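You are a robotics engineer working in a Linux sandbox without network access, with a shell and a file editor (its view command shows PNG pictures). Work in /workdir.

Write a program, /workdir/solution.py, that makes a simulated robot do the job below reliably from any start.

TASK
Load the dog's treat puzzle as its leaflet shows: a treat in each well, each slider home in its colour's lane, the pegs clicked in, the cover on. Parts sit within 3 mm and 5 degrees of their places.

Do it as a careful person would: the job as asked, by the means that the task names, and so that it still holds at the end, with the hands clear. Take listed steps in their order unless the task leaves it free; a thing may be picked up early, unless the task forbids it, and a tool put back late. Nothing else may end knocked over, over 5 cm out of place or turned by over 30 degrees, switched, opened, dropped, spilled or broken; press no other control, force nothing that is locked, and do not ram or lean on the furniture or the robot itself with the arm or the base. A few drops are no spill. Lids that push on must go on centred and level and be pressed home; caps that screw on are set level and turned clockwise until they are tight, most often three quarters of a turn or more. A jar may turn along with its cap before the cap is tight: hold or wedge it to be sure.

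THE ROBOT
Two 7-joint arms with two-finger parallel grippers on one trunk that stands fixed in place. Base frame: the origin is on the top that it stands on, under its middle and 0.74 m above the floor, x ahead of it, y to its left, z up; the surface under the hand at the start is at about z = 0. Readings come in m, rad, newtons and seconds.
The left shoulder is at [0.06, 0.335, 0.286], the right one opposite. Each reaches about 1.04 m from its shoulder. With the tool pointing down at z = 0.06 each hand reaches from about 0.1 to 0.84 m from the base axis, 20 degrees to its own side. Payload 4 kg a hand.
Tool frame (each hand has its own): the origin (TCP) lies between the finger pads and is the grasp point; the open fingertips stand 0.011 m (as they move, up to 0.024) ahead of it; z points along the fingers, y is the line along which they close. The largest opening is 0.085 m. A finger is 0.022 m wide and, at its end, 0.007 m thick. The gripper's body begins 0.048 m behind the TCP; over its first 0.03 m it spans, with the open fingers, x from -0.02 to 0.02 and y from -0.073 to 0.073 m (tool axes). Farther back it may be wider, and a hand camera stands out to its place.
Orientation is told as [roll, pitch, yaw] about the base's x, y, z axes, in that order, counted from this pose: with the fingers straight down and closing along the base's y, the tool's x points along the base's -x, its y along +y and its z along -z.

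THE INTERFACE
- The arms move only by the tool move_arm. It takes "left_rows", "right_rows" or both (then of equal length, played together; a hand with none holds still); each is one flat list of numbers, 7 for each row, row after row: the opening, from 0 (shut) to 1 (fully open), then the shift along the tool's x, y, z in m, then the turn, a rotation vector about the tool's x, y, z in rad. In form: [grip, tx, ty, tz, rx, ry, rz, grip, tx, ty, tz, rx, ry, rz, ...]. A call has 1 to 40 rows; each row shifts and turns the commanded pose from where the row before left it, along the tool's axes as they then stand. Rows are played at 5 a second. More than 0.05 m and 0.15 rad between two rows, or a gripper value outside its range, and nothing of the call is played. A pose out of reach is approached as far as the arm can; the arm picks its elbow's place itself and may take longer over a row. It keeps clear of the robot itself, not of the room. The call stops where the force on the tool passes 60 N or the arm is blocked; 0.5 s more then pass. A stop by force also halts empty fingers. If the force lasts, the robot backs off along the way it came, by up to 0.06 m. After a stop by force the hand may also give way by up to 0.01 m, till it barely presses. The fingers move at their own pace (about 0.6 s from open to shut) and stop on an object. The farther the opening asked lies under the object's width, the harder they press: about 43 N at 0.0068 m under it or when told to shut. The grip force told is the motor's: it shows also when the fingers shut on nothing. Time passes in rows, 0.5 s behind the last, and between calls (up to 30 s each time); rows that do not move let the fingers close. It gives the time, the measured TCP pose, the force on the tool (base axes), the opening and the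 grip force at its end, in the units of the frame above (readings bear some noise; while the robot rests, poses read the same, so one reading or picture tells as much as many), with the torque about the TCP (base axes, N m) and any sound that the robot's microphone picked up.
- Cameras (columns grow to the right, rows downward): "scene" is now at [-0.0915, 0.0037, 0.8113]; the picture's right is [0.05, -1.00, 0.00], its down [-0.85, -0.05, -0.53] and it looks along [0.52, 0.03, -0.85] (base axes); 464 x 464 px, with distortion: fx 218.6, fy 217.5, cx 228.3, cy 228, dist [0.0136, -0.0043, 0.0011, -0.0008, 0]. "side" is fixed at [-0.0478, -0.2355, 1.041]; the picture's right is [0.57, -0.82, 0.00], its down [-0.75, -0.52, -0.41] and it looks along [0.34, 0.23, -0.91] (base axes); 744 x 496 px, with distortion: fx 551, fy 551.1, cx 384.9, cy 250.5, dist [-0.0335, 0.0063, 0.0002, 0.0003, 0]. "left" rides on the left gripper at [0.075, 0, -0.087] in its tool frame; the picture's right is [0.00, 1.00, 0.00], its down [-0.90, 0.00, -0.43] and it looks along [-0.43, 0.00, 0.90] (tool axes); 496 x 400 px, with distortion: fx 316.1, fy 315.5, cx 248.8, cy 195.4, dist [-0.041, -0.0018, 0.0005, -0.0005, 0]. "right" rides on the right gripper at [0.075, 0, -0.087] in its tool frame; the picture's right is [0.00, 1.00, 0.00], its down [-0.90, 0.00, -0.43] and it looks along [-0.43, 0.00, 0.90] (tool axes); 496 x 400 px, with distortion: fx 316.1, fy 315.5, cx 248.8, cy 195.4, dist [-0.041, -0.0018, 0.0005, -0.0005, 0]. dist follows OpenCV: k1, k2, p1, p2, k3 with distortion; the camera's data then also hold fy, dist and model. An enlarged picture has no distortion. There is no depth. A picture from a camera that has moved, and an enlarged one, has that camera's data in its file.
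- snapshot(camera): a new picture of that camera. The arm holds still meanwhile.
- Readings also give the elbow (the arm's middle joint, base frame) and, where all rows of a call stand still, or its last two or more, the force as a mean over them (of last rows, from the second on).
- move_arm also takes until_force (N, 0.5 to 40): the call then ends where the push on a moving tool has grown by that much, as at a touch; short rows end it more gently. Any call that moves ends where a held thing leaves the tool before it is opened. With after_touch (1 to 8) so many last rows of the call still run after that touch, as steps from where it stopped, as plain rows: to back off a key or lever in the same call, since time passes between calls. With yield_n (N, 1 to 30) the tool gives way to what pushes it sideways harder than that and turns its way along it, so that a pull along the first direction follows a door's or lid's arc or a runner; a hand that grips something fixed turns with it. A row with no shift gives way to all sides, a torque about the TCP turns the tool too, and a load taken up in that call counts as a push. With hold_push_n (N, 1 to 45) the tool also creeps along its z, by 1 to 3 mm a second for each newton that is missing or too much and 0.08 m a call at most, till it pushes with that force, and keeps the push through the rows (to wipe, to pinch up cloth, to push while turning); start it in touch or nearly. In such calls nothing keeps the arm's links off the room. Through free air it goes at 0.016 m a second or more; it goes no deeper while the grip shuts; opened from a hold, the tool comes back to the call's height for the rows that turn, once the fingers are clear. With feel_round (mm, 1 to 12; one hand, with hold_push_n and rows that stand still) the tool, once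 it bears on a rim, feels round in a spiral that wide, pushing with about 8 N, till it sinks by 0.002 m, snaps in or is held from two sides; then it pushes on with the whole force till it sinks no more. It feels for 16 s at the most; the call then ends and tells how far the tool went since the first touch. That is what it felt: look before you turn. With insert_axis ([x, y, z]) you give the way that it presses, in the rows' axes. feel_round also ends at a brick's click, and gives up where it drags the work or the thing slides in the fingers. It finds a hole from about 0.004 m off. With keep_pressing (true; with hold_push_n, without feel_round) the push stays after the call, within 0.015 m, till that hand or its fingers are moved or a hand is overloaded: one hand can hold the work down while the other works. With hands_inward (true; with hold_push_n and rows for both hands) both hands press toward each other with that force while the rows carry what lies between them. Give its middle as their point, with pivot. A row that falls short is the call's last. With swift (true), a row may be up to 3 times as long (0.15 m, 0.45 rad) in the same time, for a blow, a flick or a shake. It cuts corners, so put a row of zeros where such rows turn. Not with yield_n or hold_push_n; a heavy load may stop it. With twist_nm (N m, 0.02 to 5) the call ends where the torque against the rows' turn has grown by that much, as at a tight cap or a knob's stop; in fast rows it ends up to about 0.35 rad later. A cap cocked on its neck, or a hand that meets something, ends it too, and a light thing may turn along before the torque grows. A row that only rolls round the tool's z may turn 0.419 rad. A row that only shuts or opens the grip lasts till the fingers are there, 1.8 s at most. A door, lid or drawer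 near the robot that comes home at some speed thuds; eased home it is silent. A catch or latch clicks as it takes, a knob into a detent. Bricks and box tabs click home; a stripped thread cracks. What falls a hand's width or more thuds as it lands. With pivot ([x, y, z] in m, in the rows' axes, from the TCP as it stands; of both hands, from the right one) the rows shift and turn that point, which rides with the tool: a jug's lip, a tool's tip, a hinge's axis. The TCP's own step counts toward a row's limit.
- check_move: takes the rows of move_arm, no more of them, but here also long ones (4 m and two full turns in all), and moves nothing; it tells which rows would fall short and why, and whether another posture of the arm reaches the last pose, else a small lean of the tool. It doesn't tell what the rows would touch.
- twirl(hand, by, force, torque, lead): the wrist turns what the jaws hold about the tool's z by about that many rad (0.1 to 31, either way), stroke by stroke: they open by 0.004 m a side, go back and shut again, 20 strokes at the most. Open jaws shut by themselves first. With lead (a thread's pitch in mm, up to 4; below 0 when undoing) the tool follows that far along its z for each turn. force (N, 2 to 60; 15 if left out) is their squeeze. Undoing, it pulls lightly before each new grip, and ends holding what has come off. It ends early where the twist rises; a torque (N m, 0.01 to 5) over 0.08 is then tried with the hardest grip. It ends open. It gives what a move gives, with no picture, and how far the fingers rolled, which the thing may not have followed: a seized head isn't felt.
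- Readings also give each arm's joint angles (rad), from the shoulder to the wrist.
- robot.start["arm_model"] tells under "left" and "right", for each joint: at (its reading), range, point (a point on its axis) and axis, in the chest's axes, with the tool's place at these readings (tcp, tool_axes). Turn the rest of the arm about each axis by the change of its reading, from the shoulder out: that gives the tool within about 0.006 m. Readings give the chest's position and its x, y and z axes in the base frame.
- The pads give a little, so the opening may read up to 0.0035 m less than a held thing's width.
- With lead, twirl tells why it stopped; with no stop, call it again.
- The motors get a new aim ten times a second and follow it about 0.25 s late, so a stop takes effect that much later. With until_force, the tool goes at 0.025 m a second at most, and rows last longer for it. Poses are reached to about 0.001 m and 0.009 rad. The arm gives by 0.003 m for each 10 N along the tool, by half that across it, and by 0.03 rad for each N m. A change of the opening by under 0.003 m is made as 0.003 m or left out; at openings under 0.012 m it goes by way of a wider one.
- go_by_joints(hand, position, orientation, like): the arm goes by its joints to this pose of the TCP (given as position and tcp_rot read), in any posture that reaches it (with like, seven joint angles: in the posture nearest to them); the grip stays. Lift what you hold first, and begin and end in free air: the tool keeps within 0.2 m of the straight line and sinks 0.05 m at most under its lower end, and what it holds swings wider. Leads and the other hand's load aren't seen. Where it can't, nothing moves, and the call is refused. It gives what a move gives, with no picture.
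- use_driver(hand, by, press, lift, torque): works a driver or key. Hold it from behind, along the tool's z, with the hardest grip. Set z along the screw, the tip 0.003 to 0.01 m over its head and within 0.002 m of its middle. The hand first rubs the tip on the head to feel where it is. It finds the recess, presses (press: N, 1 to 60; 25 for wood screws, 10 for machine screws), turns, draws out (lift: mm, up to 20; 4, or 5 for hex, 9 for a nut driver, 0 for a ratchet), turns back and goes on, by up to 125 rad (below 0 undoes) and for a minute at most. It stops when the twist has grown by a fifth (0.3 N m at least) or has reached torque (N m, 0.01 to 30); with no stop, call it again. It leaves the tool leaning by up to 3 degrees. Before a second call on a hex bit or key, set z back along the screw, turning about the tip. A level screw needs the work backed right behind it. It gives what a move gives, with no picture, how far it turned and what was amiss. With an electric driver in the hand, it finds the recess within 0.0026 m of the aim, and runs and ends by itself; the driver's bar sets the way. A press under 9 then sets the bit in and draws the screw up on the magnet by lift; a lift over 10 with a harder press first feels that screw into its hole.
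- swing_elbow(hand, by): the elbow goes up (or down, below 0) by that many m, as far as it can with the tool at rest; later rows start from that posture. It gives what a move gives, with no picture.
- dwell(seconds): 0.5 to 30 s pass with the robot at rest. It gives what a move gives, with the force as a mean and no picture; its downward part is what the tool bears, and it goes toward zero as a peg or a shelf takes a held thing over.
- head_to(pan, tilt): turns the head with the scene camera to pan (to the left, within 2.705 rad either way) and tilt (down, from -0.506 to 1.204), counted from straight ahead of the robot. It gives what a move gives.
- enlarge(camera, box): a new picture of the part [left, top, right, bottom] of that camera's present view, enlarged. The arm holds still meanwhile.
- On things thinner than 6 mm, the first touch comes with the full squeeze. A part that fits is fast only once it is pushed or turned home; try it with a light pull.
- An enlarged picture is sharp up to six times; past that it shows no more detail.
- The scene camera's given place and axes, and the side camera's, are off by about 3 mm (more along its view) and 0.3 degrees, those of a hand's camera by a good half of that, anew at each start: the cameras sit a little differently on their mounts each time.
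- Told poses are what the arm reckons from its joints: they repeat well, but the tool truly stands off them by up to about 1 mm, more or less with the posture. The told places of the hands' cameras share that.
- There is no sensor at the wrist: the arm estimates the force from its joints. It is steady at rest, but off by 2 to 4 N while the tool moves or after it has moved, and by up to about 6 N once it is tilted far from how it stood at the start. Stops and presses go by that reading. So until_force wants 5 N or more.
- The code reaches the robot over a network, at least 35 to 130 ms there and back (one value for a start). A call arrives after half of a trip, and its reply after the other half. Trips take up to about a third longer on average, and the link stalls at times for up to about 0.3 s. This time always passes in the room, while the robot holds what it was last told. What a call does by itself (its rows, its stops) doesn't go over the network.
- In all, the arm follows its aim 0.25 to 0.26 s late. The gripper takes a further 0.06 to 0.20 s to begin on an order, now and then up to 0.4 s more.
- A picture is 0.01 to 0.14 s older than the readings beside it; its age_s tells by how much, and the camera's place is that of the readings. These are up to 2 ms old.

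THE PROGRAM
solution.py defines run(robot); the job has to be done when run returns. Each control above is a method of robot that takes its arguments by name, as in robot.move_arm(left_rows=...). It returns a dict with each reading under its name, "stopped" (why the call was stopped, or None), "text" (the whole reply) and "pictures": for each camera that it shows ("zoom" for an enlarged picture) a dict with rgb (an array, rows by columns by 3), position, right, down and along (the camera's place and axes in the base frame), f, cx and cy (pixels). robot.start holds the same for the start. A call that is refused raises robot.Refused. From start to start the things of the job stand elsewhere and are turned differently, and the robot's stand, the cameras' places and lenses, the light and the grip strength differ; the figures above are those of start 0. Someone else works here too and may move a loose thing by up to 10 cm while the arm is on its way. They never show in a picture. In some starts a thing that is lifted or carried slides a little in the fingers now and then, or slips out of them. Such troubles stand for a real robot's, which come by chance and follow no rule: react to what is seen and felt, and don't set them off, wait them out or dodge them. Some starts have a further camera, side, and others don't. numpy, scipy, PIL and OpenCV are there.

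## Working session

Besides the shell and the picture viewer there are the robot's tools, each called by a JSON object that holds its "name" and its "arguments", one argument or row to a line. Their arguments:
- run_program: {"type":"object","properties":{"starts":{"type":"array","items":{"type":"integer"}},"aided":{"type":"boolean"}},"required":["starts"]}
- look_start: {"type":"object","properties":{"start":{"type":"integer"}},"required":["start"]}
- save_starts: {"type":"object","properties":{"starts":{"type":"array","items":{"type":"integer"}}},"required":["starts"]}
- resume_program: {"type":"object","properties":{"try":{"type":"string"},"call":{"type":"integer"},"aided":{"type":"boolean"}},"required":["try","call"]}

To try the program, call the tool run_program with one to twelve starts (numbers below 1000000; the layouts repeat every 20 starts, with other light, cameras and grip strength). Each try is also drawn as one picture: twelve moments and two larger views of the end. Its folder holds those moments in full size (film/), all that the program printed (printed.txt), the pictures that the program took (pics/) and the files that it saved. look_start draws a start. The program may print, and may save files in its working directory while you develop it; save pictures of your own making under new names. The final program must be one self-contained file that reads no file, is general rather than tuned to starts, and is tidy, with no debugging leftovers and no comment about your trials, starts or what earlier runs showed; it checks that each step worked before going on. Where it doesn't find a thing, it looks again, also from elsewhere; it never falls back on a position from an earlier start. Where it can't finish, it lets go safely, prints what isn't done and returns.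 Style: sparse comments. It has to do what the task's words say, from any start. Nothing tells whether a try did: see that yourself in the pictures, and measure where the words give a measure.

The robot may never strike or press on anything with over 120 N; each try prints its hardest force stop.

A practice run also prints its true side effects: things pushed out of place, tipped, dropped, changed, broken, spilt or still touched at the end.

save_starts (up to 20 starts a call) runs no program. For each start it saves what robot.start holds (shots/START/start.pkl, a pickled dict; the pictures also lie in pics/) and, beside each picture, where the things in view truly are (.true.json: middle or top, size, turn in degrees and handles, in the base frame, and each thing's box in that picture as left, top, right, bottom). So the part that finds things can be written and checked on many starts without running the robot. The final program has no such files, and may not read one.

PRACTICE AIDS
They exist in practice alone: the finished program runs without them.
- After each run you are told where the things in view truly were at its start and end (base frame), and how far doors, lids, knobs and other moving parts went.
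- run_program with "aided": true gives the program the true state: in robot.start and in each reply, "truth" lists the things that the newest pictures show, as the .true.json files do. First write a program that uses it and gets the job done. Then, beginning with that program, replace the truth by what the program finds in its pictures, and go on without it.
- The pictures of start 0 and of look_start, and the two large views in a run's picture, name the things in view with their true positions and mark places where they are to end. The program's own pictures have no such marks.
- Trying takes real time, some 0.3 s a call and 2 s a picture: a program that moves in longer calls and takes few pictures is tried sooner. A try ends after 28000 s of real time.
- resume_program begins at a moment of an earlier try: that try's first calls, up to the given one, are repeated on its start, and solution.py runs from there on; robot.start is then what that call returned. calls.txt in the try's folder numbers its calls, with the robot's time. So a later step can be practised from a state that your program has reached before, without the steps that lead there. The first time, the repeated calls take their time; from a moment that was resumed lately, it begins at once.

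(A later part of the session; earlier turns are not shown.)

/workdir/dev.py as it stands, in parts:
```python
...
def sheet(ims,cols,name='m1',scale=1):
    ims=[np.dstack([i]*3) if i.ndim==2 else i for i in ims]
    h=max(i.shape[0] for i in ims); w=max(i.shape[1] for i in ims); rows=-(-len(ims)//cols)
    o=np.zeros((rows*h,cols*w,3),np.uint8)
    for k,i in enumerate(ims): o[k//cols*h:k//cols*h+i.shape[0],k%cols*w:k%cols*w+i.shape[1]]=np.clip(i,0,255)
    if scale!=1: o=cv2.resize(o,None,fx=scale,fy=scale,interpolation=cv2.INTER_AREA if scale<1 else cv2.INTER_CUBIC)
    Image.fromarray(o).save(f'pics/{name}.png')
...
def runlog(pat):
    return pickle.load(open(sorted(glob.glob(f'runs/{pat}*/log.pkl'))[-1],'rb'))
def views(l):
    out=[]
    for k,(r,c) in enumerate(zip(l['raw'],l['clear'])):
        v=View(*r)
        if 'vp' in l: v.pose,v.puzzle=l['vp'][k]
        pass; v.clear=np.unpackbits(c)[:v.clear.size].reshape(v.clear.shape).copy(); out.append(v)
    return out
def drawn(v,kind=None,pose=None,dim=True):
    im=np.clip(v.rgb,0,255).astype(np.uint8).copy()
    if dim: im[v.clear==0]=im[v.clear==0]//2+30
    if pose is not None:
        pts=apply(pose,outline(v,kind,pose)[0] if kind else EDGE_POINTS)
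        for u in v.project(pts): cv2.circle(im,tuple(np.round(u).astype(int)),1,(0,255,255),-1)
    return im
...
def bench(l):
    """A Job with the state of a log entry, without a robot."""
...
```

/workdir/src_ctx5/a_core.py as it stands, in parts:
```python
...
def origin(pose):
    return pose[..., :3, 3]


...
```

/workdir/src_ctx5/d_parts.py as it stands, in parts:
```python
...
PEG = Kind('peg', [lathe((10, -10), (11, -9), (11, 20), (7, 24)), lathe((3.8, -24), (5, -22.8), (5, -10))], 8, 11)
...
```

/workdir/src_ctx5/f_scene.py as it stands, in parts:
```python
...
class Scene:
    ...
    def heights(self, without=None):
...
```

{"name": "run_program", "arguments": {
  "starts": [81,82,90,94,91,92,83,85],
  "aided": true
}}

```text
start 81: the program ran to its end; ended at 1288 s after 754 calls; force stops 0; side effects: none; picture: runs/020_start81/film.png
truly, at the start (base frame, m): treat puzzle middle [0.302, -0.048, 0.019], turned 33.0 degrees; round dog treat middle [0.302, 0.156, 0.018], turned -12.0 degrees; round dog treat middle [0.479, 0.183, 0.011], turned -12.0 degrees; round dog treat middle [0.212, 0.164, 0.008], turned 13.0 degrees; round dog treat middle [0.451, 0.33, 0.018], turned -37.0 degrees; red slider middle [0.408, -0.412, 0.025], turned 58.0 degrees; yellow slider middle [0.214, -0.443, 0.021], turned -2.0 degrees; blue slider middle [0.232, -0.315, 0.025], turned 102.0 degrees; round cover middle [0.33, -0.314, 0.035], turned -57.0 degrees; locking peg middle [0.383, 0.351, 0.011], turned 103.0 degrees; locking peg middle [0.332, 0.213, 0.021], turned -170.0 degrees; locking peg middle [0.437, 0.19, 0.021], turned -28.0 degrees; treat puzzle leaflet middle [0.616, 0.183, 0.133], turned -89.0 degrees; oil lamp leaflet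 middle [0.619, -0.3, 0.133], turned -90.0 degrees; treat board middle [0.345, 0.225, 0.012], turned -90.0 degrees; slider board middle [0.335, -0.348, 0.005], turned -79.0 degrees
truly, at the end (base frame, m): treat puzzle middle [0.301, -0.048, 0.019], turned 33.0 degrees; round dog treat middle [0.2, -0.062, 0.015], turned -45.0 degrees; round dog treat middle [0.304, 0.005, 0.015], turned -106.0 degrees; round dog treat middle [0.36, 0.041, 0.015], turned -16.0 degrees; round dog treat middle [0.252, -0.028, 0.015], turned -73.0 degrees; red slider middle [0.2, -0.06, 0.041], turned 33.0 degrees; yellow slider middle [0.251, -0.027, 0.041], turned 33.0 degrees; blue slider middle [0.304, 0.007, 0.041], turned 33.0 degrees; round cover middle [0.358, 0.041, 0.051], turned 38.0 degrees; locking peg middle [0.275, -0.064, 0.036], turned 34.0 degrees; locking peg middle [0.223, -0.098, 0.036], turned -10.0 degrees; locking peg middle [0.327, -0.031, 0.036], turned -129.0 degrees; slider board middle [0.335, -0.348, 0.005], turned -79.0 degrees; treat board middle [0.345, 0.224, 0.012], turned -90.0 degrees; oil lamp leaflet middle [0.619, -0.3, 0.133], turned -90.0 degrees
The puzzle is loaded.

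start 82: the program ran to its end; ended at 1093 s after 653 calls; force stops 0; side effects: none; picture: runs/020_start82/film.png
truly, at the start (base frame, m): treat puzzle middle [0.315, -0.15, 0.019], turned -90.0 degrees; round dog treat middle [0.366, 0.128, 0.018], turned -152.0 degrees; round dog treat middle [0.228, 0.196, 0.018], turned 75.0 degrees; round dog treat middle [0.166, 0.074, 0.018], turned 37.0 degrees; round dog treat middle [0.349, 0.217, 0.018], turned 108.0 degrees; red slider middle [0.383, -0.526, 0.025], turned 39.0 degrees; yellow slider middle [0.303, -0.355, 0.025], turned -76.0 degrees; blue slider middle [0.22, -0.503, 0.025], turned -64.0 degrees; round cover middle [0.361, -0.443, 0.035], turned -111.0 degrees; locking peg middle [0.331, 0.08, 0.021], turned 100.0 degrees; locking peg middle [0.245, 0.057, 0.021], turned 52.0 degrees; locking peg middle [0.183, 0.025, 0.019], turned -37.0 degrees; treat puzzle leaflet middle [0.541, 0.138, 0.133], turned -95.0 degrees; oil lamp leaflet middle [0.569, -0.4, 0.133], turned -90.0 degrees; slider board middle [0.294, -0.461, 0.005], turned -79.0 degrees; treat board middle [0.255, 0.162, 0.012], turned -76.0 degrees
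truly, at the end (base frame, m): treat puzzle middle [0.316, -0.15, 0.019], turned -90.0 degrees; round dog treat middle [0.359, -0.118, 0.015], turned -73.0 degrees; round dog treat middle [0.359, -0.245, 0.015], turned 15.0 degrees; round dog treat middle [0.36, -0.057, 0.015], turned -164.0 degrees; round dog treat middle [0.359, -0.181, 0.015], turned 114.0 degrees; red slider middle [0.361, -0.057, 0.041], turned 90.0 degrees; yellow slider middle [0.361, -0.119, 0.041], turned -90.0 degrees; blue slider middle [0.361, -0.181, 0.041], turned -90.0 degrees; round cover middle [0.358, -0.246, 0.051], turned -50.0 degrees; locking peg middle [0.317, -0.181, 0.036], turned 4.0 degrees; locking peg middle [0.317, -0.057, 0.036], turned -123.0 degrees; locking peg middle [0.317, -0.119, 0.036], turned 104.0 degrees; slider board middle [0.294, -0.461, 0.005], turned -79.0 degrees; oil lamp leaflet middle [0.569, -0.4, 0.133], turned -90.0 degrees; treat board middle [0.255, 0.162, 0.012], turned -76.0 degrees; treat puzzle leaflet middle [0.541, 0.138, 0.133], turned -95.0 degrees
The puzzle is loaded.

start 90: the program ran to its end; ended at 1399 s after 726 calls; force stops 0; side effects: none; picture: runs/020_start90/film.png
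truly, at the start (base frame, m): treat puzzle middle [0.249, -0.142, 0.019], turned 28.0 degrees; round dog treat middle [0.407, 0.204, 0.018], turned -20.0 degrees; round dog treat middle [0.172, 0.189, 0.013], turned 26.0 degrees; round dog treat middle [0.215, 0.142, 0.018], turned -16.0 degrees; round dog treat middle [0.317, 0.062, 0.018], turned -28.0 degrees; red slider middle [0.219, -0.538, 0.025], turned -100.0 degrees; yellow slider middle [0.312, -0.344, 0.025], turned 88.0 degrees; blue slider middle [0.22, -0.398, 0.025], turned -24.0 degrees; round cover middle [0.33, -0.541, 0.035], turned 47.0 degrees; locking peg middle [0.275, 0.245, 0.021], turned 132.0 degrees; locking peg middle [0.321, 0.136, 0.021], turned 166.0 degrees; locking peg middle [0.441, 0.129, 0.011], turned -1.0 degrees; oil lamp leaflet middle [0.569, -0.4, 0.133], turned -90.0 degrees; treat puzzle leaflet middle [0.55, 0.108, 0.133], turned -90.0 degrees; treat board middle [0.301, 0.149, 0.012], turned -90.0 degrees; slider board middle [0.253, -0.456, 0.005], turned -82.0 degrees
truly, at the end (base frame, m): treat puzzle middle [0.249, -0.142, 0.019], turned 28.0 degrees; round dog treat middle [0.256, -0.089, 0.015], turned -14.0 degrees; round dog treat middle [0.313, -0.058, 0.015], turned -33.0 degrees; round dog treat middle [0.201, -0.116, 0.015], turned -165.0 degrees; round dog treat middle [0.147, -0.147, 0.015], turned -79.0 degrees; red slider middle [0.146, -0.146, 0.041], turned -152.0 degrees; yellow slider middle [0.2, -0.117, 0.041], turned 28.0 degrees; blue slider middle [0.256, -0.088, 0.041], turned 28.0 degrees; round cover middle [0.314, -0.057, 0.051], turned 88.0 degrees; locking peg middle [0.166, -0.185, 0.036], turned 39.0 degrees; locking peg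 middle [0.276, -0.127, 0.036], turned 40.0 degrees; locking peg middle [0.221, -0.156, 0.036], turned 108.0 degrees; slider board middle [0.253, -0.456, 0.005], turned -82.0 degrees; oil lamp leaflet middle [0.569, -0.4, 0.133], turned -90.0 degrees; treat board middle [0.301, 0.149, 0.012], turned -90.0 degrees; treat puzzle leaflet middle [0.55, 0.108, 0.133], turned -90.0 degrees
Setback: the yellow slider slipped out
The puzzle is loaded.

start 94: the program ran to its end; ended at 2351 s after 1229 calls; force stops 0; side effects: none; picture: runs/020_start94/film.png
truly, at the start (base frame, m): treat puzzle middle [0.304, -0.143, 0.019], turned 92.0 degrees; round dog treat middle [0.223, 0.178, 0.018], turned 4.0 degrees; round dog treat middle [0.223, 0.128, 0.018], turned 172.0 degrees; round dog treat middle [0.244, 0.241, 0.008], turned 103.0 degrees; round dog treat middle [0.343, 0.043, 0.018], turned -68.0 degrees; red slider middle [0.336, -0.413, 0.025], turned -75.0 degrees; yellow slider middle [0.476, -0.492, 0.022], turned -179.0 degrees; blue slider middle [0.228, -0.475, 0.025], turned 5.0 degrees; round cover middle [0.455, -0.401, 0.031], turned -36.0 degrees; locking peg middle [0.363, 0.136, 0.021], turned 63.0 degrees; locking peg middle [0.43, 0.108, 0.021], turned -110.0 degrees; locking peg middle [0.465, 0.239, 0.011], turned 28.0 degrees; treat puzzle leaflet middle [0.595, 0.075, 0.133], turned -90.0 degrees; oil lamp leaflet middle [0.619, -0.4, 0.133], turned -90.0 degrees; treat board middle [0.337, 0.121, 0.012], turned -88.0 degrees; slider board middle [0.334, -0.473, 0.005], turned -76.0 degrees
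truly, at the end (base frame, m): treat puzzle middle [0.303, -0.143, 0.019], turned 92.0 degrees; round dog treat middle [0.262, -0.113, 0.015], turned -18.0 degrees; round dog treat middle [0.26, -0.175, 0.015], turned 134.0 degrees; round dog treat middle [0.257, -0.051, 0.015], turned -13.0 degrees; round dog treat middle [0.262, -0.238, 0.015], turned -74.0 degrees; red slider middle [0.262, -0.237, 0.041], turned -88.0 degrees; yellow slider middle [0.259, -0.175, 0.041], turned 91.0 degrees; blue slider middle [0.257, -0.114, 0.041], turned 92.0 degrees; round cover middle [0.257, -0.048, 0.051], turned 43.0 degrees; locking peg middle [0.305, -0.236, 0.036], turned 109.0 degrees; locking peg middle [0.301, -0.112, 0.036], turned 119.0 degrees; locking peg middle [0.303, -0.174, 0.036], turned 102.0 degrees; slider board middle [0.334, -0.473, 0.005], turned -76.0 degrees; oil lamp leaflet middle [0.619, -0.4, 0.133], turned -90.0 degrees; treat board middle [0.337, 0.121, 0.012], turned -88.0 degrees; treat puzzle leaflet middle [0.595, 0.075, 0.133], turned -90.0 degrees
Setback: stopped (right hand): the held thing left the tool; the commanded pose is now the measured one
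Setback: the yellow slider does not sit right
Setback: the yellow slider is not gripped well
Setback: the yellow slider is not gripped well
Setback: the yellow slider is not gripped well
Setback: the yellow slider is not gripped well
Setback: the yellow slider is not gripped well
The puzzle is loaded.

start 91: the program ran to its end; ended at 1208 s after 651 calls; force stops 0; side effects: none; picture: runs/020_start91/film.png
truly, at the start (base frame, m): treat puzzle middle [0.241, 0.062, 0.019], turned 6.0 degrees; round dog treat middle [0.242, 0.457, 0.013], turned 177.0 degrees; round dog treat middle [0.304, 0.419, 0.018], turned 66.0 degrees; round dog treat middle [0.195, 0.272, 0.018], turned 89.0 degrees; red slider middle [0.418, -0.33, 0.023], turned 29.0 degrees; yellow slider middle [0.393, -0.193, 0.025], turned 114.0 degrees; blue slider middle [0.227, -0.208, 0.025], turned 55.0 degrees; round cover middle [0.258, -0.332, 0.035], turned 111.0 degrees; locking peg middle [0.211, 0.329, 0.021], turned 171.0 degrees; locking peg middle [0.336, 0.226, 0.021], turned -125.0 degrees; locking peg middle [0.377, 0.286, 0.021], turned -67.0 degrees; treat puzzle leaflet middle [0.545, 0.331, 0.133], turned -97.0 degrees; oil lamp leaflet middle [0.569, -0.2, 0.133], turned -90.0 degrees; treat board middle [0.278, 0.33, 0.012], turned -94.0 degrees; slider board middle [0.295, -0.231, 0.005], turned -95.0 degrees
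truly, at the end (base frame, m): treat puzzle middle [0.241, 0.063, 0.019], turned 6.0 degrees; round dog treat middle [0.332, 0.115, 0.015], turned 141.0 degrees; round dog treat middle [0.207, 0.102, 0.015], turned 109.0 degrees; round dog treat middle [0.144, 0.097, 0.015], turned 3.0 degrees; red slider middle [0.144, 0.097, 0.041], turned 6.0 degrees; yellow slider middle [0.205, 0.104, 0.041], turned -174.0 degrees; blue slider middle [0.267, 0.11, 0.041], turned 6.0 degrees; round cover middle [0.332, 0.116, 0.051], turned 102.0 degrees; locking peg middle [0.148, 0.054, 0.036], turned 2.0 degrees; locking peg middle [0.21, 0.06, 0.036], turned 17.0 degrees; locking peg middle [0.272, 0.066, 0.036], turned 36.0 degrees; treat puzzle leaflet middle [0.545, 0.331, 0.133], turned -97.0 degrees; treat board middle [0.278, 0.33, 0.012], turned -94.0 degrees; slider board middle [0.295, -0.231, 0.005], turned -95.0 degrees; oil lamp leaflet middle [0.569, -0.2, 0.133], turned -90.0 degrees
The puzzle is loaded.

start 92: the program ran to its end; ended at 1492 s after 756 calls; force stops 0; side effects: none; picture: runs/020_start92/film.png
truly, at the start (base frame, m): treat puzzle middle [0.282, 0.047, 0.019], turned -97.0 degrees; round dog treat middle [0.283, 0.225, 0.018], turned -130.0 degrees; round dog treat middle [0.428, 0.276, 0.008], turned -122.0 degrees; round dog treat middle [0.197, 0.371, 0.018], turned 25.0 degrees; round dog treat middle [0.268, 0.444, 0.013], turned -109.0 degrees; red slider middle [0.16, -0.339, 0.021], turned 180.0 degrees; yellow slider middle [0.413, -0.164, 0.024], turned -100.0 degrees; blue slider middle [0.247, -0.177, 0.025], turned -51.0 degrees; round cover middle [0.327, -0.283, 0.035], turned 84.0 degrees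; locking peg middle [0.455, 0.387, 0.011], turned 136.0 degrees; locking peg middle [0.212, 0.218, 0.021], turned 15.0 degrees; locking peg middle [0.265, 0.305, 0.021], turned 61.0 degrees; treat puzzle leaflet middle [0.568, 0.308, 0.133], turned -91.0 degrees; oil lamp leaflet middle [0.569, -0.2, 0.133], turned -90.0 degrees; slider board middle [0.29, -0.229, 0.005], turned -87.0 degrees; treat board middle [0.295, 0.325, 0.012], turned -90.0 degrees
truly, at the end (base frame, m): treat puzzle middle [0.283, 0.047, 0.019], turned -96.0 degrees; round dog treat middle [0.336, 0.134, 0.015], turned 3.0 degrees; round dog treat middle [0.322, 0.011, 0.015], turned 140.0 degrees; round dog treat middle [0.328, 0.072, 0.015], turned 104.0 degrees; round dog treat middle [0.314, -0.054, 0.015], turned 131.0 degrees; red slider middle [0.337, 0.134, 0.041], turned -96.0 degrees; yellow slider middle [0.33, 0.072, 0.041], turned -96.0 degrees; blue slider middle [0.323, 0.01, 0.041], turned -96.0 degrees; round cover middle [0.316, -0.054, 0.051], turned 136.0 degrees; locking peg middle [0.287, 0.077, 0.036], turned 97.0 degrees; locking peg middle [0.294, 0.139, 0.036], turned -85.0 degrees; locking peg middle [0.28, 0.016, 0.036], turned 165.0 degrees; treat board middle [0.295, 0.325, 0.012], turned -90.0 degrees; slider board middle [0.29, -0.229, 0.005], turned -87.0 degrees; treat puzzle leaflet middle [0.568, 0.308, 0.133], turned -91.0 degrees; oil lamp leaflet middle [0.569, -0.2, 0.133], turned -90.0 degrees
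Setback: stopped (left hand): the held thing left the tool; the commanded pose is now the measured one
The puzzle is loaded.

start 83: the program ran to its end; ended at 1372 s after 735 calls; force stops 0; side effects: none; picture: runs/020_start83/film.png
truly, at the start (base frame, m): treat puzzle middle [0.318, 0.046, 0.019], turned 174.0 degrees; round dog treat middle [0.33, 0.416, 0.018], turned 12.0 degrees; round dog treat middle [0.21, 0.216, 0.013], turned 92.0 degrees; round dog treat middle [0.408, 0.202, 0.008], turned -75.0 degrees; round dog treat middle [0.247, 0.324, 0.018], turned -5.0 degrees; red slider middle [0.224, -0.254, 0.025], turned 86.0 degrees; yellow slider middle [0.359, -0.353, 0.023], turned 81.0 degrees; blue slider middle [0.458, -0.293, 0.021], turned 154.0 degrees; round cover middle [0.324, -0.152, 0.035], turned 174.0 degrees; locking peg middle [0.204, 0.383, 0.011], turned 158.0 degrees; locking peg middle [0.371, 0.188, 0.011], turned 139.0 degrees; locking peg middle [0.48, 0.298, 0.013], turned 46.0 degrees; oil lamp leaflet middle [0.619, -0.2, 0.133], turned -90.0 degrees; treat board middle [0.345, 0.325, 0.012], turned -90.0 degrees; treat puzzle leaflet middle [0.617, 0.305, 0.133], turned -90.0 degrees; slider board middle [0.332, -0.229, 0.005], turned -102.0 degrees
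truly, at the end (base frame, m): treat puzzle middle [0.318, 0.046, 0.019], turned 174.0 degrees; round dog treat middle [0.344, 0.0, 0.015], turned -49.0 degrees; round dog treat middle [0.217, 0.013, 0.015], turned 128.0 degrees; round dog treat middle [0.281, 0.005, 0.015], turned -66.0 degrees; round dog treat middle [0.405, -0.006, 0.015], turned -174.0 degrees; red slider middle [0.405, -0.008, 0.041], turned 174.0 degrees; yellow slider middle [0.344, -0.002, 0.041], turned 174.0 degrees; blue slider middle [0.282, 0.005, 0.041], turned 174.0 degrees; round cover middle [0.217, 0.012, 0.051], turned -177.0 degrees; locking peg middle [0.287, 0.049, 0.036], turned 165.0 degrees; locking peg middle [0.41, 0.035, 0.036], turned 60.0 degrees; locking peg middle [0.348, 0.042, 0.036], turned -138.0 degrees; treat board middle [0.346, 0.325, 0.012], turned -90.0 degrees; slider board middle [0.332, -0.229, 0.005], turned -102.0 degrees; treat puzzle leaflet middle [0.617, 0.305, 0.133], turned -90.0 degrees
Setback: the treat is not where it was
The puzzle is loaded.

start 85: the program ran to its end; ended at 2139 s after 1030 calls; force stops 0; side effects: none; picture: runs/020_start85/film.png
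truly, at the start (base frame, m): treat puzzle middle [0.309, -0.004, 0.019], turned 15.0 degrees; round dog treat middle [0.456, 0.382, 0.018], turned -145.0 degrees; round dog treat middle [0.32, 0.255, 0.018], turned 112.0 degrees; round dog treat middle [0.456, 0.267, 0.018], turned -17.0 degrees; round dog treat middle [0.341, 0.359, 0.018], turned 66.0 degrees; red slider middle [0.311, -0.231, 0.025], turned 158.0 degrees; yellow slider middle [0.208, -0.344, 0.022], turned -32.0 degrees; blue slider middle [0.364, -0.398, 0.022], turned 104.0 degrees; round cover middle [0.208, -0.268, 0.03], turned -74.0 degrees; locking peg middle [0.288, 0.389, 0.021], turned 178.0 degrees; locking peg middle [0.454, 0.317, 0.021], turned -16.0 degrees; locking peg middle [0.281, 0.311, 0.021], turned 179.0 degrees; treat puzzle leaflet middle [0.595, 0.216, 0.133], turned -89.0 degrees; oil lamp leaflet middle [0.619, -0.25, 0.133], turned -90.0 degrees; treat board middle [0.357, 0.275, 0.012], turned -91.0 degrees; slider board middle [0.345, -0.275, 0.005], turned -90.0 degrees
truly, at the end (base frame, m): treat puzzle middle [0.309, -0.003, 0.019], turned 15.0 degrees; round dog treat middle [0.391, 0.062, 0.015], turned 143.0 degrees; round dog treat middle [0.207, 0.016, 0.015], turned 116.0 degrees; round dog treat middle [0.328, 0.047, 0.015], turned -47.0 degrees; round dog treat middle [0.268, 0.031, 0.015], turned 55.0 degrees; red slider middle [0.207, 0.017, 0.041], turned -165.0 degrees; yellow slider middle [0.267, 0.033, 0.041], turned -165.0 degrees; blue slider middle [0.327, 0.048, 0.041], turned -165.0 degrees; round cover middle [0.208, -0.268, 0.03], turned -74.0 degrees; locking peg middle [0.218, -0.025, 0.036], turned 27.0 degrees; locking peg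 middle [0.454, 0.317, 0.021], turned -16.0 degrees; locking peg middle [0.278, -0.01, 0.036], turned -122.0 degrees; slider board middle [0.345, -0.275, 0.005], turned -90.0 degrees; treat board middle [0.357, 0.275, 0.012], turned -91.0 degrees; oil lamp leaflet middle [0.619, -0.25, 0.133], turned -90.0 degrees
Setback: no treat is found
Setback: the blue slider is not where it was
Setback: no way to take the peg is found
Setback: no way to take the peg is found
Setback: no way to take the peg is found
Setback: no way to take the peg is found
Setback: no way to take the peg is found
Setback: no way to take the peg is found
Setback: no way to take the peg is found
Setback: no way to take the peg is found
Not done: the peg behind the blue slider, the cover on
```

```bash
cd /workdir && cat dev.py && echo ---- && grep -vE "^[0-9]+ [0-9]+ (puzzle|touch|pressed|ontreat|dragged|down|hold|gripped|pregrasp|slid)" runs/020_start85/notes.txt | cut -c1-170
```

```text
import glob,pickle,types,os,time
from PIL import Image
exec(''.join(open(f).read() for f in sorted(glob.glob('/workdir/src/*.py'))))
np.set_printoptions(suppress=True,linewidth=200,precision=2)
def note(*a,**k): pass
def logs(pat='runs/007_start*'):
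    for f in sorted(glob.glob(pat+'/log.pkl')):
        yield f.split('start')[1].split('/')[0],pickle.load(open(f,'rb'))
def V(l,mount=np.eye(4)): return View(l['pic'],mount,l['T'],l['w'])
def sheet(ims,cols,name='m1',scale=1):
    ims=[np.dstack([i]*3) if i.ndim==2 else i for i in ims]
    h=max(i.shape[0] for i in ims); w=max(i.shape[1] for i in ims); rows=-(-len(ims)//cols)
    o=np.zeros((rows*h,cols*w,3),np.uint8)
    for k,i in enumerate(ims): o[k//cols*h:k//cols*h+i.shape[0],k%cols*w:k%cols*w+i.shape[1]]=np.clip(i,0,255)
    if scale!=1: o=cv2.resize(o,None,fx=scale,fy=scale,interpolation=cv2.INTER_AREA if scale<1 else cv2.INTER_CUBIC)
    Image.fromarray(o).save(f'pics/{name}.png')
KINDS={k.name:k for k in (TREAT,PEG,COVER,*SLIDERS)}
def runlog(pat):
    return pickle.load(open(sorted(glob.glob(f'runs/{pat}*/log.pkl'))[-1],'rb'))
def views(l):
    out=[]
    for k,(r,c) in enumerate(zip(l['raw'],l['clear'])):
        v=View(*r)
        if 'vp' in l: v.pose,v.puzzle=l['vp'][k]
        pass; v.clear=np.unpackbits(c)[:v.clear.size].reshape(v.clear.shape).copy(); out.append(v)
    return out
def drawn(v,kind=None,pose=None,dim=True):
    im=np.clip(v.rgb,0,255).astype(np.uint8).copy()
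    if dim: im[v.clear==0]=im[v.clear==0]//2+30
    if pose is not None:
        pts=apply(pose,outline(v,kind,pose)[0] if kind else EDGE_POINTS)
        for u in v.project(pts): cv2.circle(im,tuple(np.round(u).astype(int)),1,(0,255,255),-1)
    return im
def show(pat,tags,cols=4,scale=0.7,sl=slice(None)):
    L=[l for l in runlog(pat) if any(l['line'].startswith(t) for t in tags)][sl]
    for l in L: print(l['line'])
    sheet([drawn(v,KINDS.get(l['kind']),l['pose']) for l in L for v in views(l)],cols,scale=scale)
def bench(l):
    """A Job with the state of a log entry, without a robot."""
    st=l['state']; start=pickle.load(open('shots/0/start.pkl','rb'))
    J=Job(types.SimpleNamespace(start=start,Refused=KeyError)); S=J.scene
    for k in ('puzzle','boards','stands','leaflets','wall'): setattr(S,k,st[k])
    S.draw_fixtures(); S.filled=[PLACES[k] for k in st['filled']]
    for n,p,pl in st['loose']:
        S.loose.append(Part(KINDS[n],p)); S.loose[-1].place=None if pl is None else PLACES[pl]
    for a,d in zip(J.arms,st['arms']): a.__dict__.update(d)
    if st['hold']:
        a=getattr(J,st['hold'][0]); J.hold=Hold(a,Part(KINDS[st['hold'][1]],a.pose@st['hold'][2]),st['hold'][2])
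    return J
----
24 52 calibrate left [307.92  -5.07  -0.  ] [-0.42  1.34  0.21] 0.80
33 85 calibrate right [308.97  -4.     0.  ] [0.35 0.31 2.11] 0.80
33 85 survey [308.97  -4.     0.  ]
39 102 inspect red slider [ 311.24 -231.17   25.77] 0.00 1.07
45 118 inspect blue slider [ 364.77 -397.49   22.04] 15.72 0.93
51 129 inspect cover [ 207.97 -268.23   31.36] 17.96 0.87
57 148 inspect yellow slider [ 208.46 -343.93   21.59] 12.02 0.88
64 171 inspect peg [452.59 316.64  21.64] 89.97 0.81
70 185 inspect peg [287.3  388.29  20.92] 89.28 0.80
76 202 inspect peg [280.68 310.42  20.83] 90.08 0.89
82 218 inspect treat [455.55 266.42  18.37] 0.00 0.96
88 226 inspect treat [319.23 253.75  17.86] 0.00 1.02
94 240 inspect treat [339.97 358.57  18.37] 0.00 1.00
101 250 inspect treat [496.73 234.26  29.09] 0.00 0.47
108 268 inspect treat [ 1.61 69.63 11.09] 0.00 0.34
115 293 inspect treat [ 211.34 -304.77    7.14] 0.00 0.35
121 305 inspect treat [ 210.47 -230.87    6.05] 0.00 0.43
131 326 inplace a treat in well 2 [ 3.5 -0.5  0. ] 0.00 0.28
140 342 inplace a treat in well 1 [ 4. -2.  0.] 0.00 0.33
149 355 inplace a treat in well 3 [ 4.  -0.5  0. ] 0.00 0.23
158 365 inplace a treat in well 4 [4.  1.5 0. ] 0.00 0.26
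170 388 survey [308.44  -5.53   0.  ]
176 403 inspect treat [490.87 343.56  10.38] 0.00 0.49
182 416 inspect treat [490.81 314.5    8.04] 0.00 0.42
189 440 inspect treat [ 213.61 -310.52   15.84] 0.00 0.33
199 469 inplace a treat in well 3 [ 4.   0.5 -0. ] 0.00 0.24
209 486 inplace a treat in well 1 [ 4. -2.  0.] 0.00 0.32
218 499 inplace a treat in well 2 [ 4. -2.  0.] 0.00 0.30
227 509 inplace a treat in well 4 [ 4.  0. -0.] 0.00 0.27
239 530 survey [308.49  -4.92   0.  ]
246 550 inspect treat [ 204.54 -233.23    9.53] 0.00 0.41
254 568 inspect treat [487.74 333.35   8.87] 92.94 0.38
261 581 inspect treat [486.35 292.74  18.1 ] 0.00 0.45
268 592 inspect treat [489.23 253.35   6.32] 0.00 0.31
277 612 inplace a treat in well 1 [ 4.  -1.5  0. ] 0.00 0.33
286 626 inplace a treat in well 2 [ 4.  -1.5  0. ] 0.00 0.29
295 641 inplace a treat in well 3 [ 3.5 -2.5  0. ] 0.00 0.27
304 656 inplace a treat in well 4 [4. 2. 0.] 0.00 0.28
304 656 plan a treat in well 1 0.00 2.92 False
332 700 inplace a treat in well 1 [0. 0. 0.] 0.00 1.26
345 716 inplace a treat in well 1 [-0.5  1.   0. ] 0.00 1.25
345 716 plan a treat in well 2 0.18 2.89 False
373 749 inplace a treat in well 2 [-0.  -0.5  0. ] 0.00 1.33
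386 766 inplace a treat in well 2 [-0.5  0.   0. ] 0.00 1.31
386 766 plan a treat in well 3 6.00 11.26 True
410 819 inspect treat [327.14 130.96   8.36] 0.00 0.92
410 819 plan a treat in well 3 0.00 2.63 False
437 855 inplace a treat in well 3 [0.  0.5 0. ] 0.00 1.19
450 870 inplace a treat in well 3 [-0.5  0.5  0. ] 0.00 1.21
450 870 SETBACK no treat is found 
463 894 survey [308.75  -5.15   0.  ]
470 918 inspect red slider [ 311.35 -230.95   25.77] 0.00 1.05
476 931 inspect blue slider [ 364.67 -397.64   22.56] 15.55 0.95
482 943 inspect cover [ 208.1  -268.28   31.04] 18.17 0.83
488 957 inspect yellow slider [ 208.24 -343.97   22.  ] 11.65 0.92
495 978 inspect peg [452.67 316.67  21.55] 90.58 0.79
501 993 inspect peg [287.45 388.47  20.98] 89.29 0.77
507 1010 inspect peg [280.63 310.47  20.81] 90.36 0.88
513 1027 inspect treat [455.5  381.56  18.51] 0.00 0.94
513 1027 plan a treat in well 4 0.06 4.37 False
539 1061 inplace a treat in well 4 [ 0. -1.  0.] 0.00 1.24
552 1076 inplace a treat in well 4 [-0.5 -0.5  0. ] 0.00 1.28
552 1076 plan the red slider home 0.00 0.26 False
580 1117 inplace the red slider home [  -0.38 -102.22   -0.04] 1.08 0.98
595 1148 inplace the red slider home [-0.71  0.87 -0.1 ] 1.20 1.42
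595 1148 plan the yellow slider home 3.94 4.82 False
624 1199 inplace the yellow slider home [   0.27 -103.51    0.19] 0.31 1.12
639 1228 inplace the yellow slider home [ 0.04  0.95 -0.03] 0.18 1.54
639 1228 plan the blue slider home 0.78 1.25 False
643 1247 SETBACK the blue slider is not where it was 
656 1278 survey [308.18  -3.79   0.  ]
663 1298 inspect blue slider [ 440.51 -447.21   15.5 ] 0.00 0.94
669 1313 inspect cover [ 207.81 -268.33   31.31] 18.03 0.86
676 1345 inspect peg [452.45 316.77  21.36] 90.11 0.83
682 1360 inspect peg [287.41 388.41  21.  ] 89.62 0.75
688 1377 inspect peg [280.55 310.46  21.28] 90.49 0.83
688 1377 plan the blue slider home 0.87 1.28 False
705 1403 EVENT move_arm stopped in row 7 (right hand): the force on the tool changed by as much as was asked; the commanded pose now lies on the row's line, as far along 
719 1417 inplace the blue slider home [   0.28 -102.58    0.02] 0.19 1.00
733 1440 inplace the blue slider home [ 0.15  0.89 -0.19] 0.09 1.28
733 1440 plan the peg behind the red slider 0.60 1.39 False
755 1474 EVENT move_arm stopped in row 12 (left hand): the force on the tool changed by as much as was asked; the commanded pose now lies on the row's line, as far along 
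765 1493 inplace the peg behind the red slider [ 0.55  0.99 12.06] 1.62 0.85
770 1501 EVENT move_arm stopped in row 7 (right hand): the force on the tool changed by as much as was asked; the commanded pose now lies on the row's line, as far along 
773 1506 EVENT move_arm stopped in row 4 (right hand): the force on the tool changed by as much as was asked; the commanded pose now lies on the row's line, as far along 
774 1508 EVENT move_arm None heard: snap
776 1510 plan the peg behind the yellow slider 0.60 inf True
799 1550 inspect peg [296.62 197.31  21.05] 90.11 0.90
799 1550 plan the peg behind the yellow slider 0.00 1.31 False
810 1568 refused left [ 23.32  28.88   0.8  113.27  77.92 -31.11  -6.42] [69.37 23.61  0.   98.08 37.53 45.05 21.03] it found no way there; nothing moved
822 1584 EVENT move_arm stopped in row 12 (left hand): the force on the tool changed by as much as was asked; the commanded pose now lies on the row's line, as far along 
832 1600 inplace the peg behind the yellow slider [-0.39  0.09  9.31] 1.76 0.84
837 1608 EVENT move_arm stopped in row 6 (right hand): the force on the tool changed by as much as was asked; the commanded pose now lies on the row's line, as far along 
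840 1613 EVENT move_arm stopped in row 4 (right hand): the force on the tool changed by as much as was asked; the commanded pose now lies on the row's line, as far along 
841 1616 EVENT move_arm None heard: snap
843 1618 plan the peg behind the blue slider inf inf False
843 1618 SETBACK no way to take the peg is found 
856 1640 survey [308.24  -4.06   0.  ]
863 1661 inspect cover [ 208.37 -268.46   30.64] 17.73 0.85
870 1685 inspect peg [452.7 316.7  21.6] 90.10 0.83
870 1685 plan the peg behind the blue slider inf inf False
870 1685 SETBACK no way to take the peg is found 
882 1716 survey [308.53  -3.52   0.  ]
889 1736 inspect cover [ 208.08 -268.39   30.7 ] 18.01 0.83
896 1761 inspect peg [452.61 316.53  21.76] 90.29 0.81
896 1761 plan the peg behind the blue slider inf inf False
896 1761 SETBACK no way to take the peg is found 
908 1791 survey [308.46  -3.68   0.  ]
915 1810 inspect cover [ 208.09 -268.41   30.66] 17.53 0.87
922 1833 inspect peg [452.68 316.6   21.56] 90.18 0.81
922 1833 plan the peg behind the blue slider inf inf False
922 1833 SETBACK no way to take the peg is found 
934 1863 survey [308.2   -3.69   0.  ]
941 1882 inspect cover [ 208.07 -268.5    30.48] 17.84 0.86
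949 1905 inspect peg [452.43 316.7   21.7 ] 90.56 0.83
949 1905 plan the peg behind the blue slider inf inf False
949 1905 SETBACK no way to take the peg is found 
961 1935 survey [308.11  -3.76   0.  ]
968 1955 inspect cover [ 207.93 -268.44   30.64] 17.82 0.88
975 1978 inspect peg [452.62 316.64  21.62] 90.44 0.81
975 1978 plan the peg behind the blue slider inf inf False
975 1978 SETBACK no way to take the peg is found 
987 2009 survey [308.01  -3.8    0.  ]
994 2028 inspect cover [ 208.25 -268.54   30.64] 17.31 0.88
1001 2050 inspect peg [452.45 316.59  21.75] 90.52 0.80
1001 2050 plan the peg behind the blue slider inf inf False
1001 2050 SETBACK no way to take the peg is found 
1013 2080 survey [308.28  -4.04   0.  ]
1020 2100 inspect cover [ 208.07 -268.24   30.64] 17.78 0.82
1028 2125 inspect peg [452.42 317.01  21.6 ] 90.30 0.83
1028 2125 plan the peg behind the blue slider inf inf False
1028 2125 SETBACK no way to take the peg is found 
```

```bash
cd /workdir && awk '/the yellow slider home/{f=1} f' runs/020_start94/notes.txt | grep -vE "^[0-9]+ [0-9]+ (puzzle|touch|pressed|ontreat|dragged)" | cut -c1-170 | head -90
```

```text
424 801 plan the yellow slider home 4.27 4.68 False
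427 810 pregrasp right 15.37 [0.37 0.19 0.38] 1.14
430 815 gripped 17.90 0 [-0.8 -0.9  0.6] [ 0.1  -0.11 -0.08]
433 816 hold [0.08 0.15 0.24] [ 0.    0.03 -0.  ] 0.90
436 822 hold [-0.57 -0.05 -0.34] [ 0.02 -0.43 -7.22] 0.85
439 824 hold [-1.42  0.1   1.05] [-0.07  1.27 -6.88] 0.90
444 829 EVENT move_arm stopped in row 8 (right hand): the force on the tool changed by as much as was asked; the commanded pose now lies on the row's line, as far along a
444 829 down True [0.26 0.88 7.62] [-1.3  0.4  0. ] 0 0
446 830 hold [ 0.2   0.28 -1.92] [-0.12  1.04 -8.21] 0.85
450 835 EVENT move_arm stopped in row 8 (right hand): the force on the tool changed by as much as was asked; the commanded pose now lies on the row's line, as far along a
450 835 down True [-0.97  0.67  9.35] [-3.2  2.8  2.7] 0 0
452 835 hold [ 0.93 -0.2   0.66] [ 0.07 -0.82 -8.73] 0.74
457 842 EVENT move_arm stopped in row 8 (right hand): the force on the tool changed by as much as was asked; the commanded pose now lies on the row's line, as far along a
457 842 down True [-0.45  1.74  4.6 ] [-1.1  0.5  3.4] 1 0
459 842 hold [ 0.09  0.14 -0.64] [ -0.03   0.2  -13.6 ] 0.73
464 848 EVENT move_arm stopped in row 8 (right hand): the force on the tool changed by as much as was asked; the commanded pose now lies on the row's line, as far along a
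464 848 down True [ 0.4  -0.17  5.68] [-1.3  0.8  1.3] -1 0
466 849 hold [1.11 0.21 0.61] [  0.05  -0.38 -14.57] 0.75
470 854 down False [ 0.75 -0.44  4.43] [-2.2 -0.7 12.3] 2 0
473 856 hold [ 0.26  0.67 -0.91] [ -0.06   0.47 -15.16] 0.75
478 862 EVENT move_arm stopped in row 8 (right hand): the force on the tool changed by as much as was asked; the commanded pose now lies on the row's line, as far along a
478 862 down True [0.28 0.73 5.55] [-0.1  1.5  1.7] -2 0
480 862 hold [ 0.06  0.13 -0.71] [ -0.02   0.17 -15.32] 0.76
482 866 EVENT move_arm stopped in row 8 (right hand): the force on the tool changed by as much as was asked; the commanded pose now lies on the row's line, as far along a
482 866 down True [0.52 1.23 5.35] [-2.2  1.1  0.7] 0 1
484 867 hold [-0.04 -0.02 -1.15] [ -0.03   0.22 -15.68] 0.76
489 872 EVENT move_arm stopped in row 8 (right hand): the force on the tool changed by as much as was asked; the commanded pose now lies on the row's line, as far along a
489 872 down True [0.51 0.52 5.49] [-1.7 -1.1  1.5] 0 -1
491 873 hold [ 0.15  0.2  -0.8 ] [ -0.05   0.41 -15.91] 0.74
494 877 EVENT move_arm stopped in row 8 (right hand): the force on the tool changed by as much as was asked; the commanded pose now lies on the row's line, as far along a
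494 877 down True [0.41 0.08 5.64] [-1.1 -0.1  1.5] 1 1
496 878 hold [ 0.06  0.33 -0.92] [ -0.03   0.3  -16.3 ] 0.74
501 884 EVENT move_arm stopped in row 8 (right hand): the force on the tool changed by as much as was asked; the commanded pose now lies on the row's line, as far along a
501 884 down True [-0.14 -0.06  4.85] [-0.5  0.3  1.2] -1 -1
503 885 hold [-0.14  0.26 -1.07] [ -0.01   0.07 -16.78] 0.72
506 889 EVENT move_arm stopped in row 8 (right hand): the force on the tool changed by as much as was asked; the commanded pose now lies on the row's line, as far along a
506 889 down True [-0.07  0.42  5.5 ] [-1.2  0.3  2.1] 1 -1
508 890 hold [-0.39 -0.29 -0.7 ] [  0.04  -0.4  -16.71] 0.75
512 895 EVENT move_arm stopped in row 8 (right hand): the force on the tool changed by as much as was asked; the commanded pose now lies on the row's line, as far along a
512 895 down True [0.59 0.11 4.94] [-0.8 -1.6  1.2] -1 1
514 896 hold [-0.05 -0.55 -0.69] [ -0.02   0.16 -15.52] 0.72
519 902 EVENT move_arm stopped in row 8 (right hand): the force on the tool changed by as much as was asked; the commanded pose now lies on the row's line, as far along a
519 902 down True [0.6  0.39 5.13] [-0.8 -0.6  0.7] 3 0
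521 903 hold [ 1.22 -0.86  1.27] [  0.04  -0.34 -12.79] 0.74
525 908 down False [ 0.38 -0.46  3.27] [-0.2 -1.4  8.3] -3 0
534 919 inplace the yellow slider home [   0.34 -100.48    6.01] 16.33 0.00
534 919 inspect yellow slider [ 360.59 -171.76   47.02] 16.37 0.96
534 919 SETBACK the yellow slider does not sit right 
546 945 survey [ 303.73 -143.17    0.  ]
553 965 inspect blue slider [ 227.34 -475.48   24.9 ] 0.00 1.08
559 976 inspect cover [ 454.21 -401.58   31.09] 21.43 0.86
566 1001 inspect yellow slider [479.05 187.13  21.13] 0.00 0.59
572 1016 inspect peg [361.59 138.31  21.07] 89.80 0.80
580 1032 inspect peg [466.68 239.38  11.38] 89.86 0.79
586 1048 inspect peg [427.3  109.4   21.78] 90.12 0.87
586 1048 plan the yellow slider home 3.55 3.84 False
589 1064 pregrasp left 12.00 [-0.83 -1.54 -0.08] 0.53
592 1068 gripped 0.00 0 [-1.  -2.8 -0.3] [0.85 0.34 0.13]
593 1069 SETBACK the yellow slider is not gripped well 
607 1100 survey [ 303.67 -143.41    0.  ]
614 1119 inspect blue slider [ 227.19 -475.53   24.9 ] 0.00 1.08
620 1130 inspect cover [ 454.13 -401.65   31.23] 21.85 0.81
627 1155 inspect yellow slider [478.94 185.41  21.26] 0.00 0.56
633 1168 inspect peg [466.51 239.23  10.8 ] 90.03 0.79
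639 1186 inspect peg [361.73 138.43  21.59] 89.99 0.86
645 1200 inspect peg [426.96 109.13  21.32] 90.23 0.87
645 1200 plan the yellow slider home 3.22 3.52 False
648 1207 pregrasp left 12.00 [-0.5   0.92 -0.01] 0.55
651 1211 gripped 0.00 0 [-0.9 -1.6 -0.2] [0.27 0.13 0.53]
652 1212 SETBACK the yellow slider is not gripped well 
666 1234 survey [ 303.57 -143.43    0.  ]
673 1254 inspect blue slider [ 227.35 -475.59   24.98] 0.00 1.09
679 1265 inspect cover [ 454.07 -401.59   31.17] 21.57 0.84
686 1290 inspect yellow slider [479.01 186.46  21.18] 0.00 0.60
692 1305 inspect peg [361.54 138.22  21.3 ] 89.91 0.81
698 1316 inspect peg [426.95 109.41  21.19] 90.08 0.87
704 1329 inspect peg [466.69 239.31  11.62] 90.42 0.73
704 1329 plan the yellow slider home 3.49 3.79 False
707 1343 pregrasp left 12.00 [-0.42  0.77  0.02] 0.54
711 1348 gripped 0.00 0 [-1.4 -1.1 -0.3] [-0.47 -0.37  0.38]
712 1349 SETBACK the yellow slider is not gripped well 
726 1371 survey [ 303.72 -143.33    0.  ]
733 1391 inspect blue slider [ 227.32 -475.57   25.31] 0.00 1.10
739 1403 inspect cover [ 454.14 -401.48   31.17] 21.31 0.87
747 1427 inspect yellow slider [479.03 186.43  21.08] 0.00 0.62
753 1443 inspect peg [361.56 138.3   21.53] 90.31 0.82
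759 1458 inspect peg [427.09 109.1   21.45] 90.05 0.90
766 1470 inspect peg [466.71 239.55  11.62] 89.75 0.80
766 1470 plan the yellow slider home 4.46 4.75 False
769 1479 pregrasp left 12.00 [-0.14 -1.41  0.07] 0.59
```

```bash
cd /workdir && export OMP_NUM_THREADS=1 && cat > t21.py <<'E'
from dev import *
L=runlog('020_start85')
for l in L:
    if l['tag']=='survey':
        st=l['state']; print(l['call'],[ (origin(p)[:2],round(np.degrees(np.arctan2(p[1,0],p[0,0])),1)) for p in st['leaflets']],st['wall'],[(origin(p)[:2]) for p in st['boards']],[(origin(p)[:2]) for p in st['stands']])
l=[l for l in L if l['tag']=='plan'][-1]
J=bench(l); S=J.scene; part=[p for p in S.loose if p.kind is PEG][0]
print(part.pose)
H=S.heights(); im=np.clip(H*5,0,255)[250:400,500:680]
li=[l for l in L if l['line'].startswith('inspect peg')][-1]
sheet([cv2.resize(im,None,fx=2.6,fy=2.6,interpolation=cv2.INTER_NEAREST)]+[drawn(v,PEG,li['pose']) for v in views(li)],2)
E
python3 t21.py; grep -h "plan the peg" runs/017_start45/notes.txt
```

```text
33 [(array([ 526., -248.]), np.float64(0.0)), (array([501.21, 216.58]), np.float64(0.8))] 600.0 [array([ 345., -275.]), array([355.49, 273.08])] [array([415.49, 272.21])]
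170 [(array([ 526., -248.]), np.float64(0.0)), (array([501.21, 216.58]), np.float64(0.8))] 602.0 [array([ 344., -275.]), array([355.36, 271.77])] [array([415.36, 270.89])]
239 [(array([ 524., -248.]), np.float64(0.0)), (array([499.21, 216.55]), np.float64(0.8))] 602.0 [array([ 345., -275.]), array([356.15, 272.88])] [array([416.14, 271.75])]
463 [(array([501.21, 216.58]), np.float64(0.8)), (array([ 524., -248.]), np.float64(0.0))] 602.0 [array([ 345., -275.]), array([355.97, 272.6 ])] [array([415.96, 271.32])]
656 [(array([ 524., -248.]), np.float64(0.0)), (array([501.21, 216.58]), np.float64(0.8))] 602.0 [array([ 345., -275.]), array([355.87, 272.73])] [array([415.86, 271.48])]
856 [(array([ 524., -248.]), np.float64(0.0)), (array([501.21, 216.58]), np.float64(0.8))] 602.0 [array([ 345., -275.]), array([355.82, 272.78])] [array([415.81, 271.9 ])]
882 [(array([ 526., -248.]), np.float64(0.0)), (array([501.21, 216.58]), np.float64(0.8))] 602.0 [array([ 345., -275.]), array([355.91, 272.92])] [array([415.9 , 271.67])]
908 [(array([501.21, 216.58]), np.float64(0.8)), (array([ 524., -248.]), np.float64(0.0))] 602.0 [array([ 345., -275.]), array([356.06, 272.48])] [array([416.04, 271.11])]
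934 [(array([500.59, 213.18]), np.float64(1.5)), (array([ 524., -248.]), np.float64(0.0))] 602.0 [array([ 344., -275.]), array([356., 272.])] [array([416., 272.])]
961 [(array([501.21, 216.58]), np.float64(0.8)), (array([ 526., -250.]), np.float64(0.0))] 602.0 [array([ 345., -275.]), array([356.04, 272.96])] [array([416.03, 271.83])]
987 [(array([501.21, 216.58]), np.float64(0.8)), (array([ 524., -248.]), np.float64(0.0))] 602.0 [array([ 345., -275.]), array([356.08, 272.73])] [array([416.07, 271.44])]
1013 [(array([ 524., -248.]), np.float64(0.0)), (array([500.59, 213.18]), np.float64(1.5))] 602.0 [array([ 344., -275.]), array([355.74, 272.53])] [array([415.72, 271.36])]
[[ -0.     0.96  -0.27 452.42]
 [ -0.    -0.27  -0.96 317.01]
 [ -1.     0.     0.    21.  ]
 [  0.     0.     0.     1.  ]]
357 701 plan the peg behind the red slider 0.60 1.42 []
432 808 plan the peg behind the yellow slider 0.60 inf [np.float64(2.1336748428597696)]
456 851 plan the peg behind the yellow slider 0.00 1.28 []
497 918 plan the peg behind the blue slider 7.25 inf [np.float64(8.832660983293746)]
519 956 plan the peg behind the blue slider 0.00 0.90 []
```

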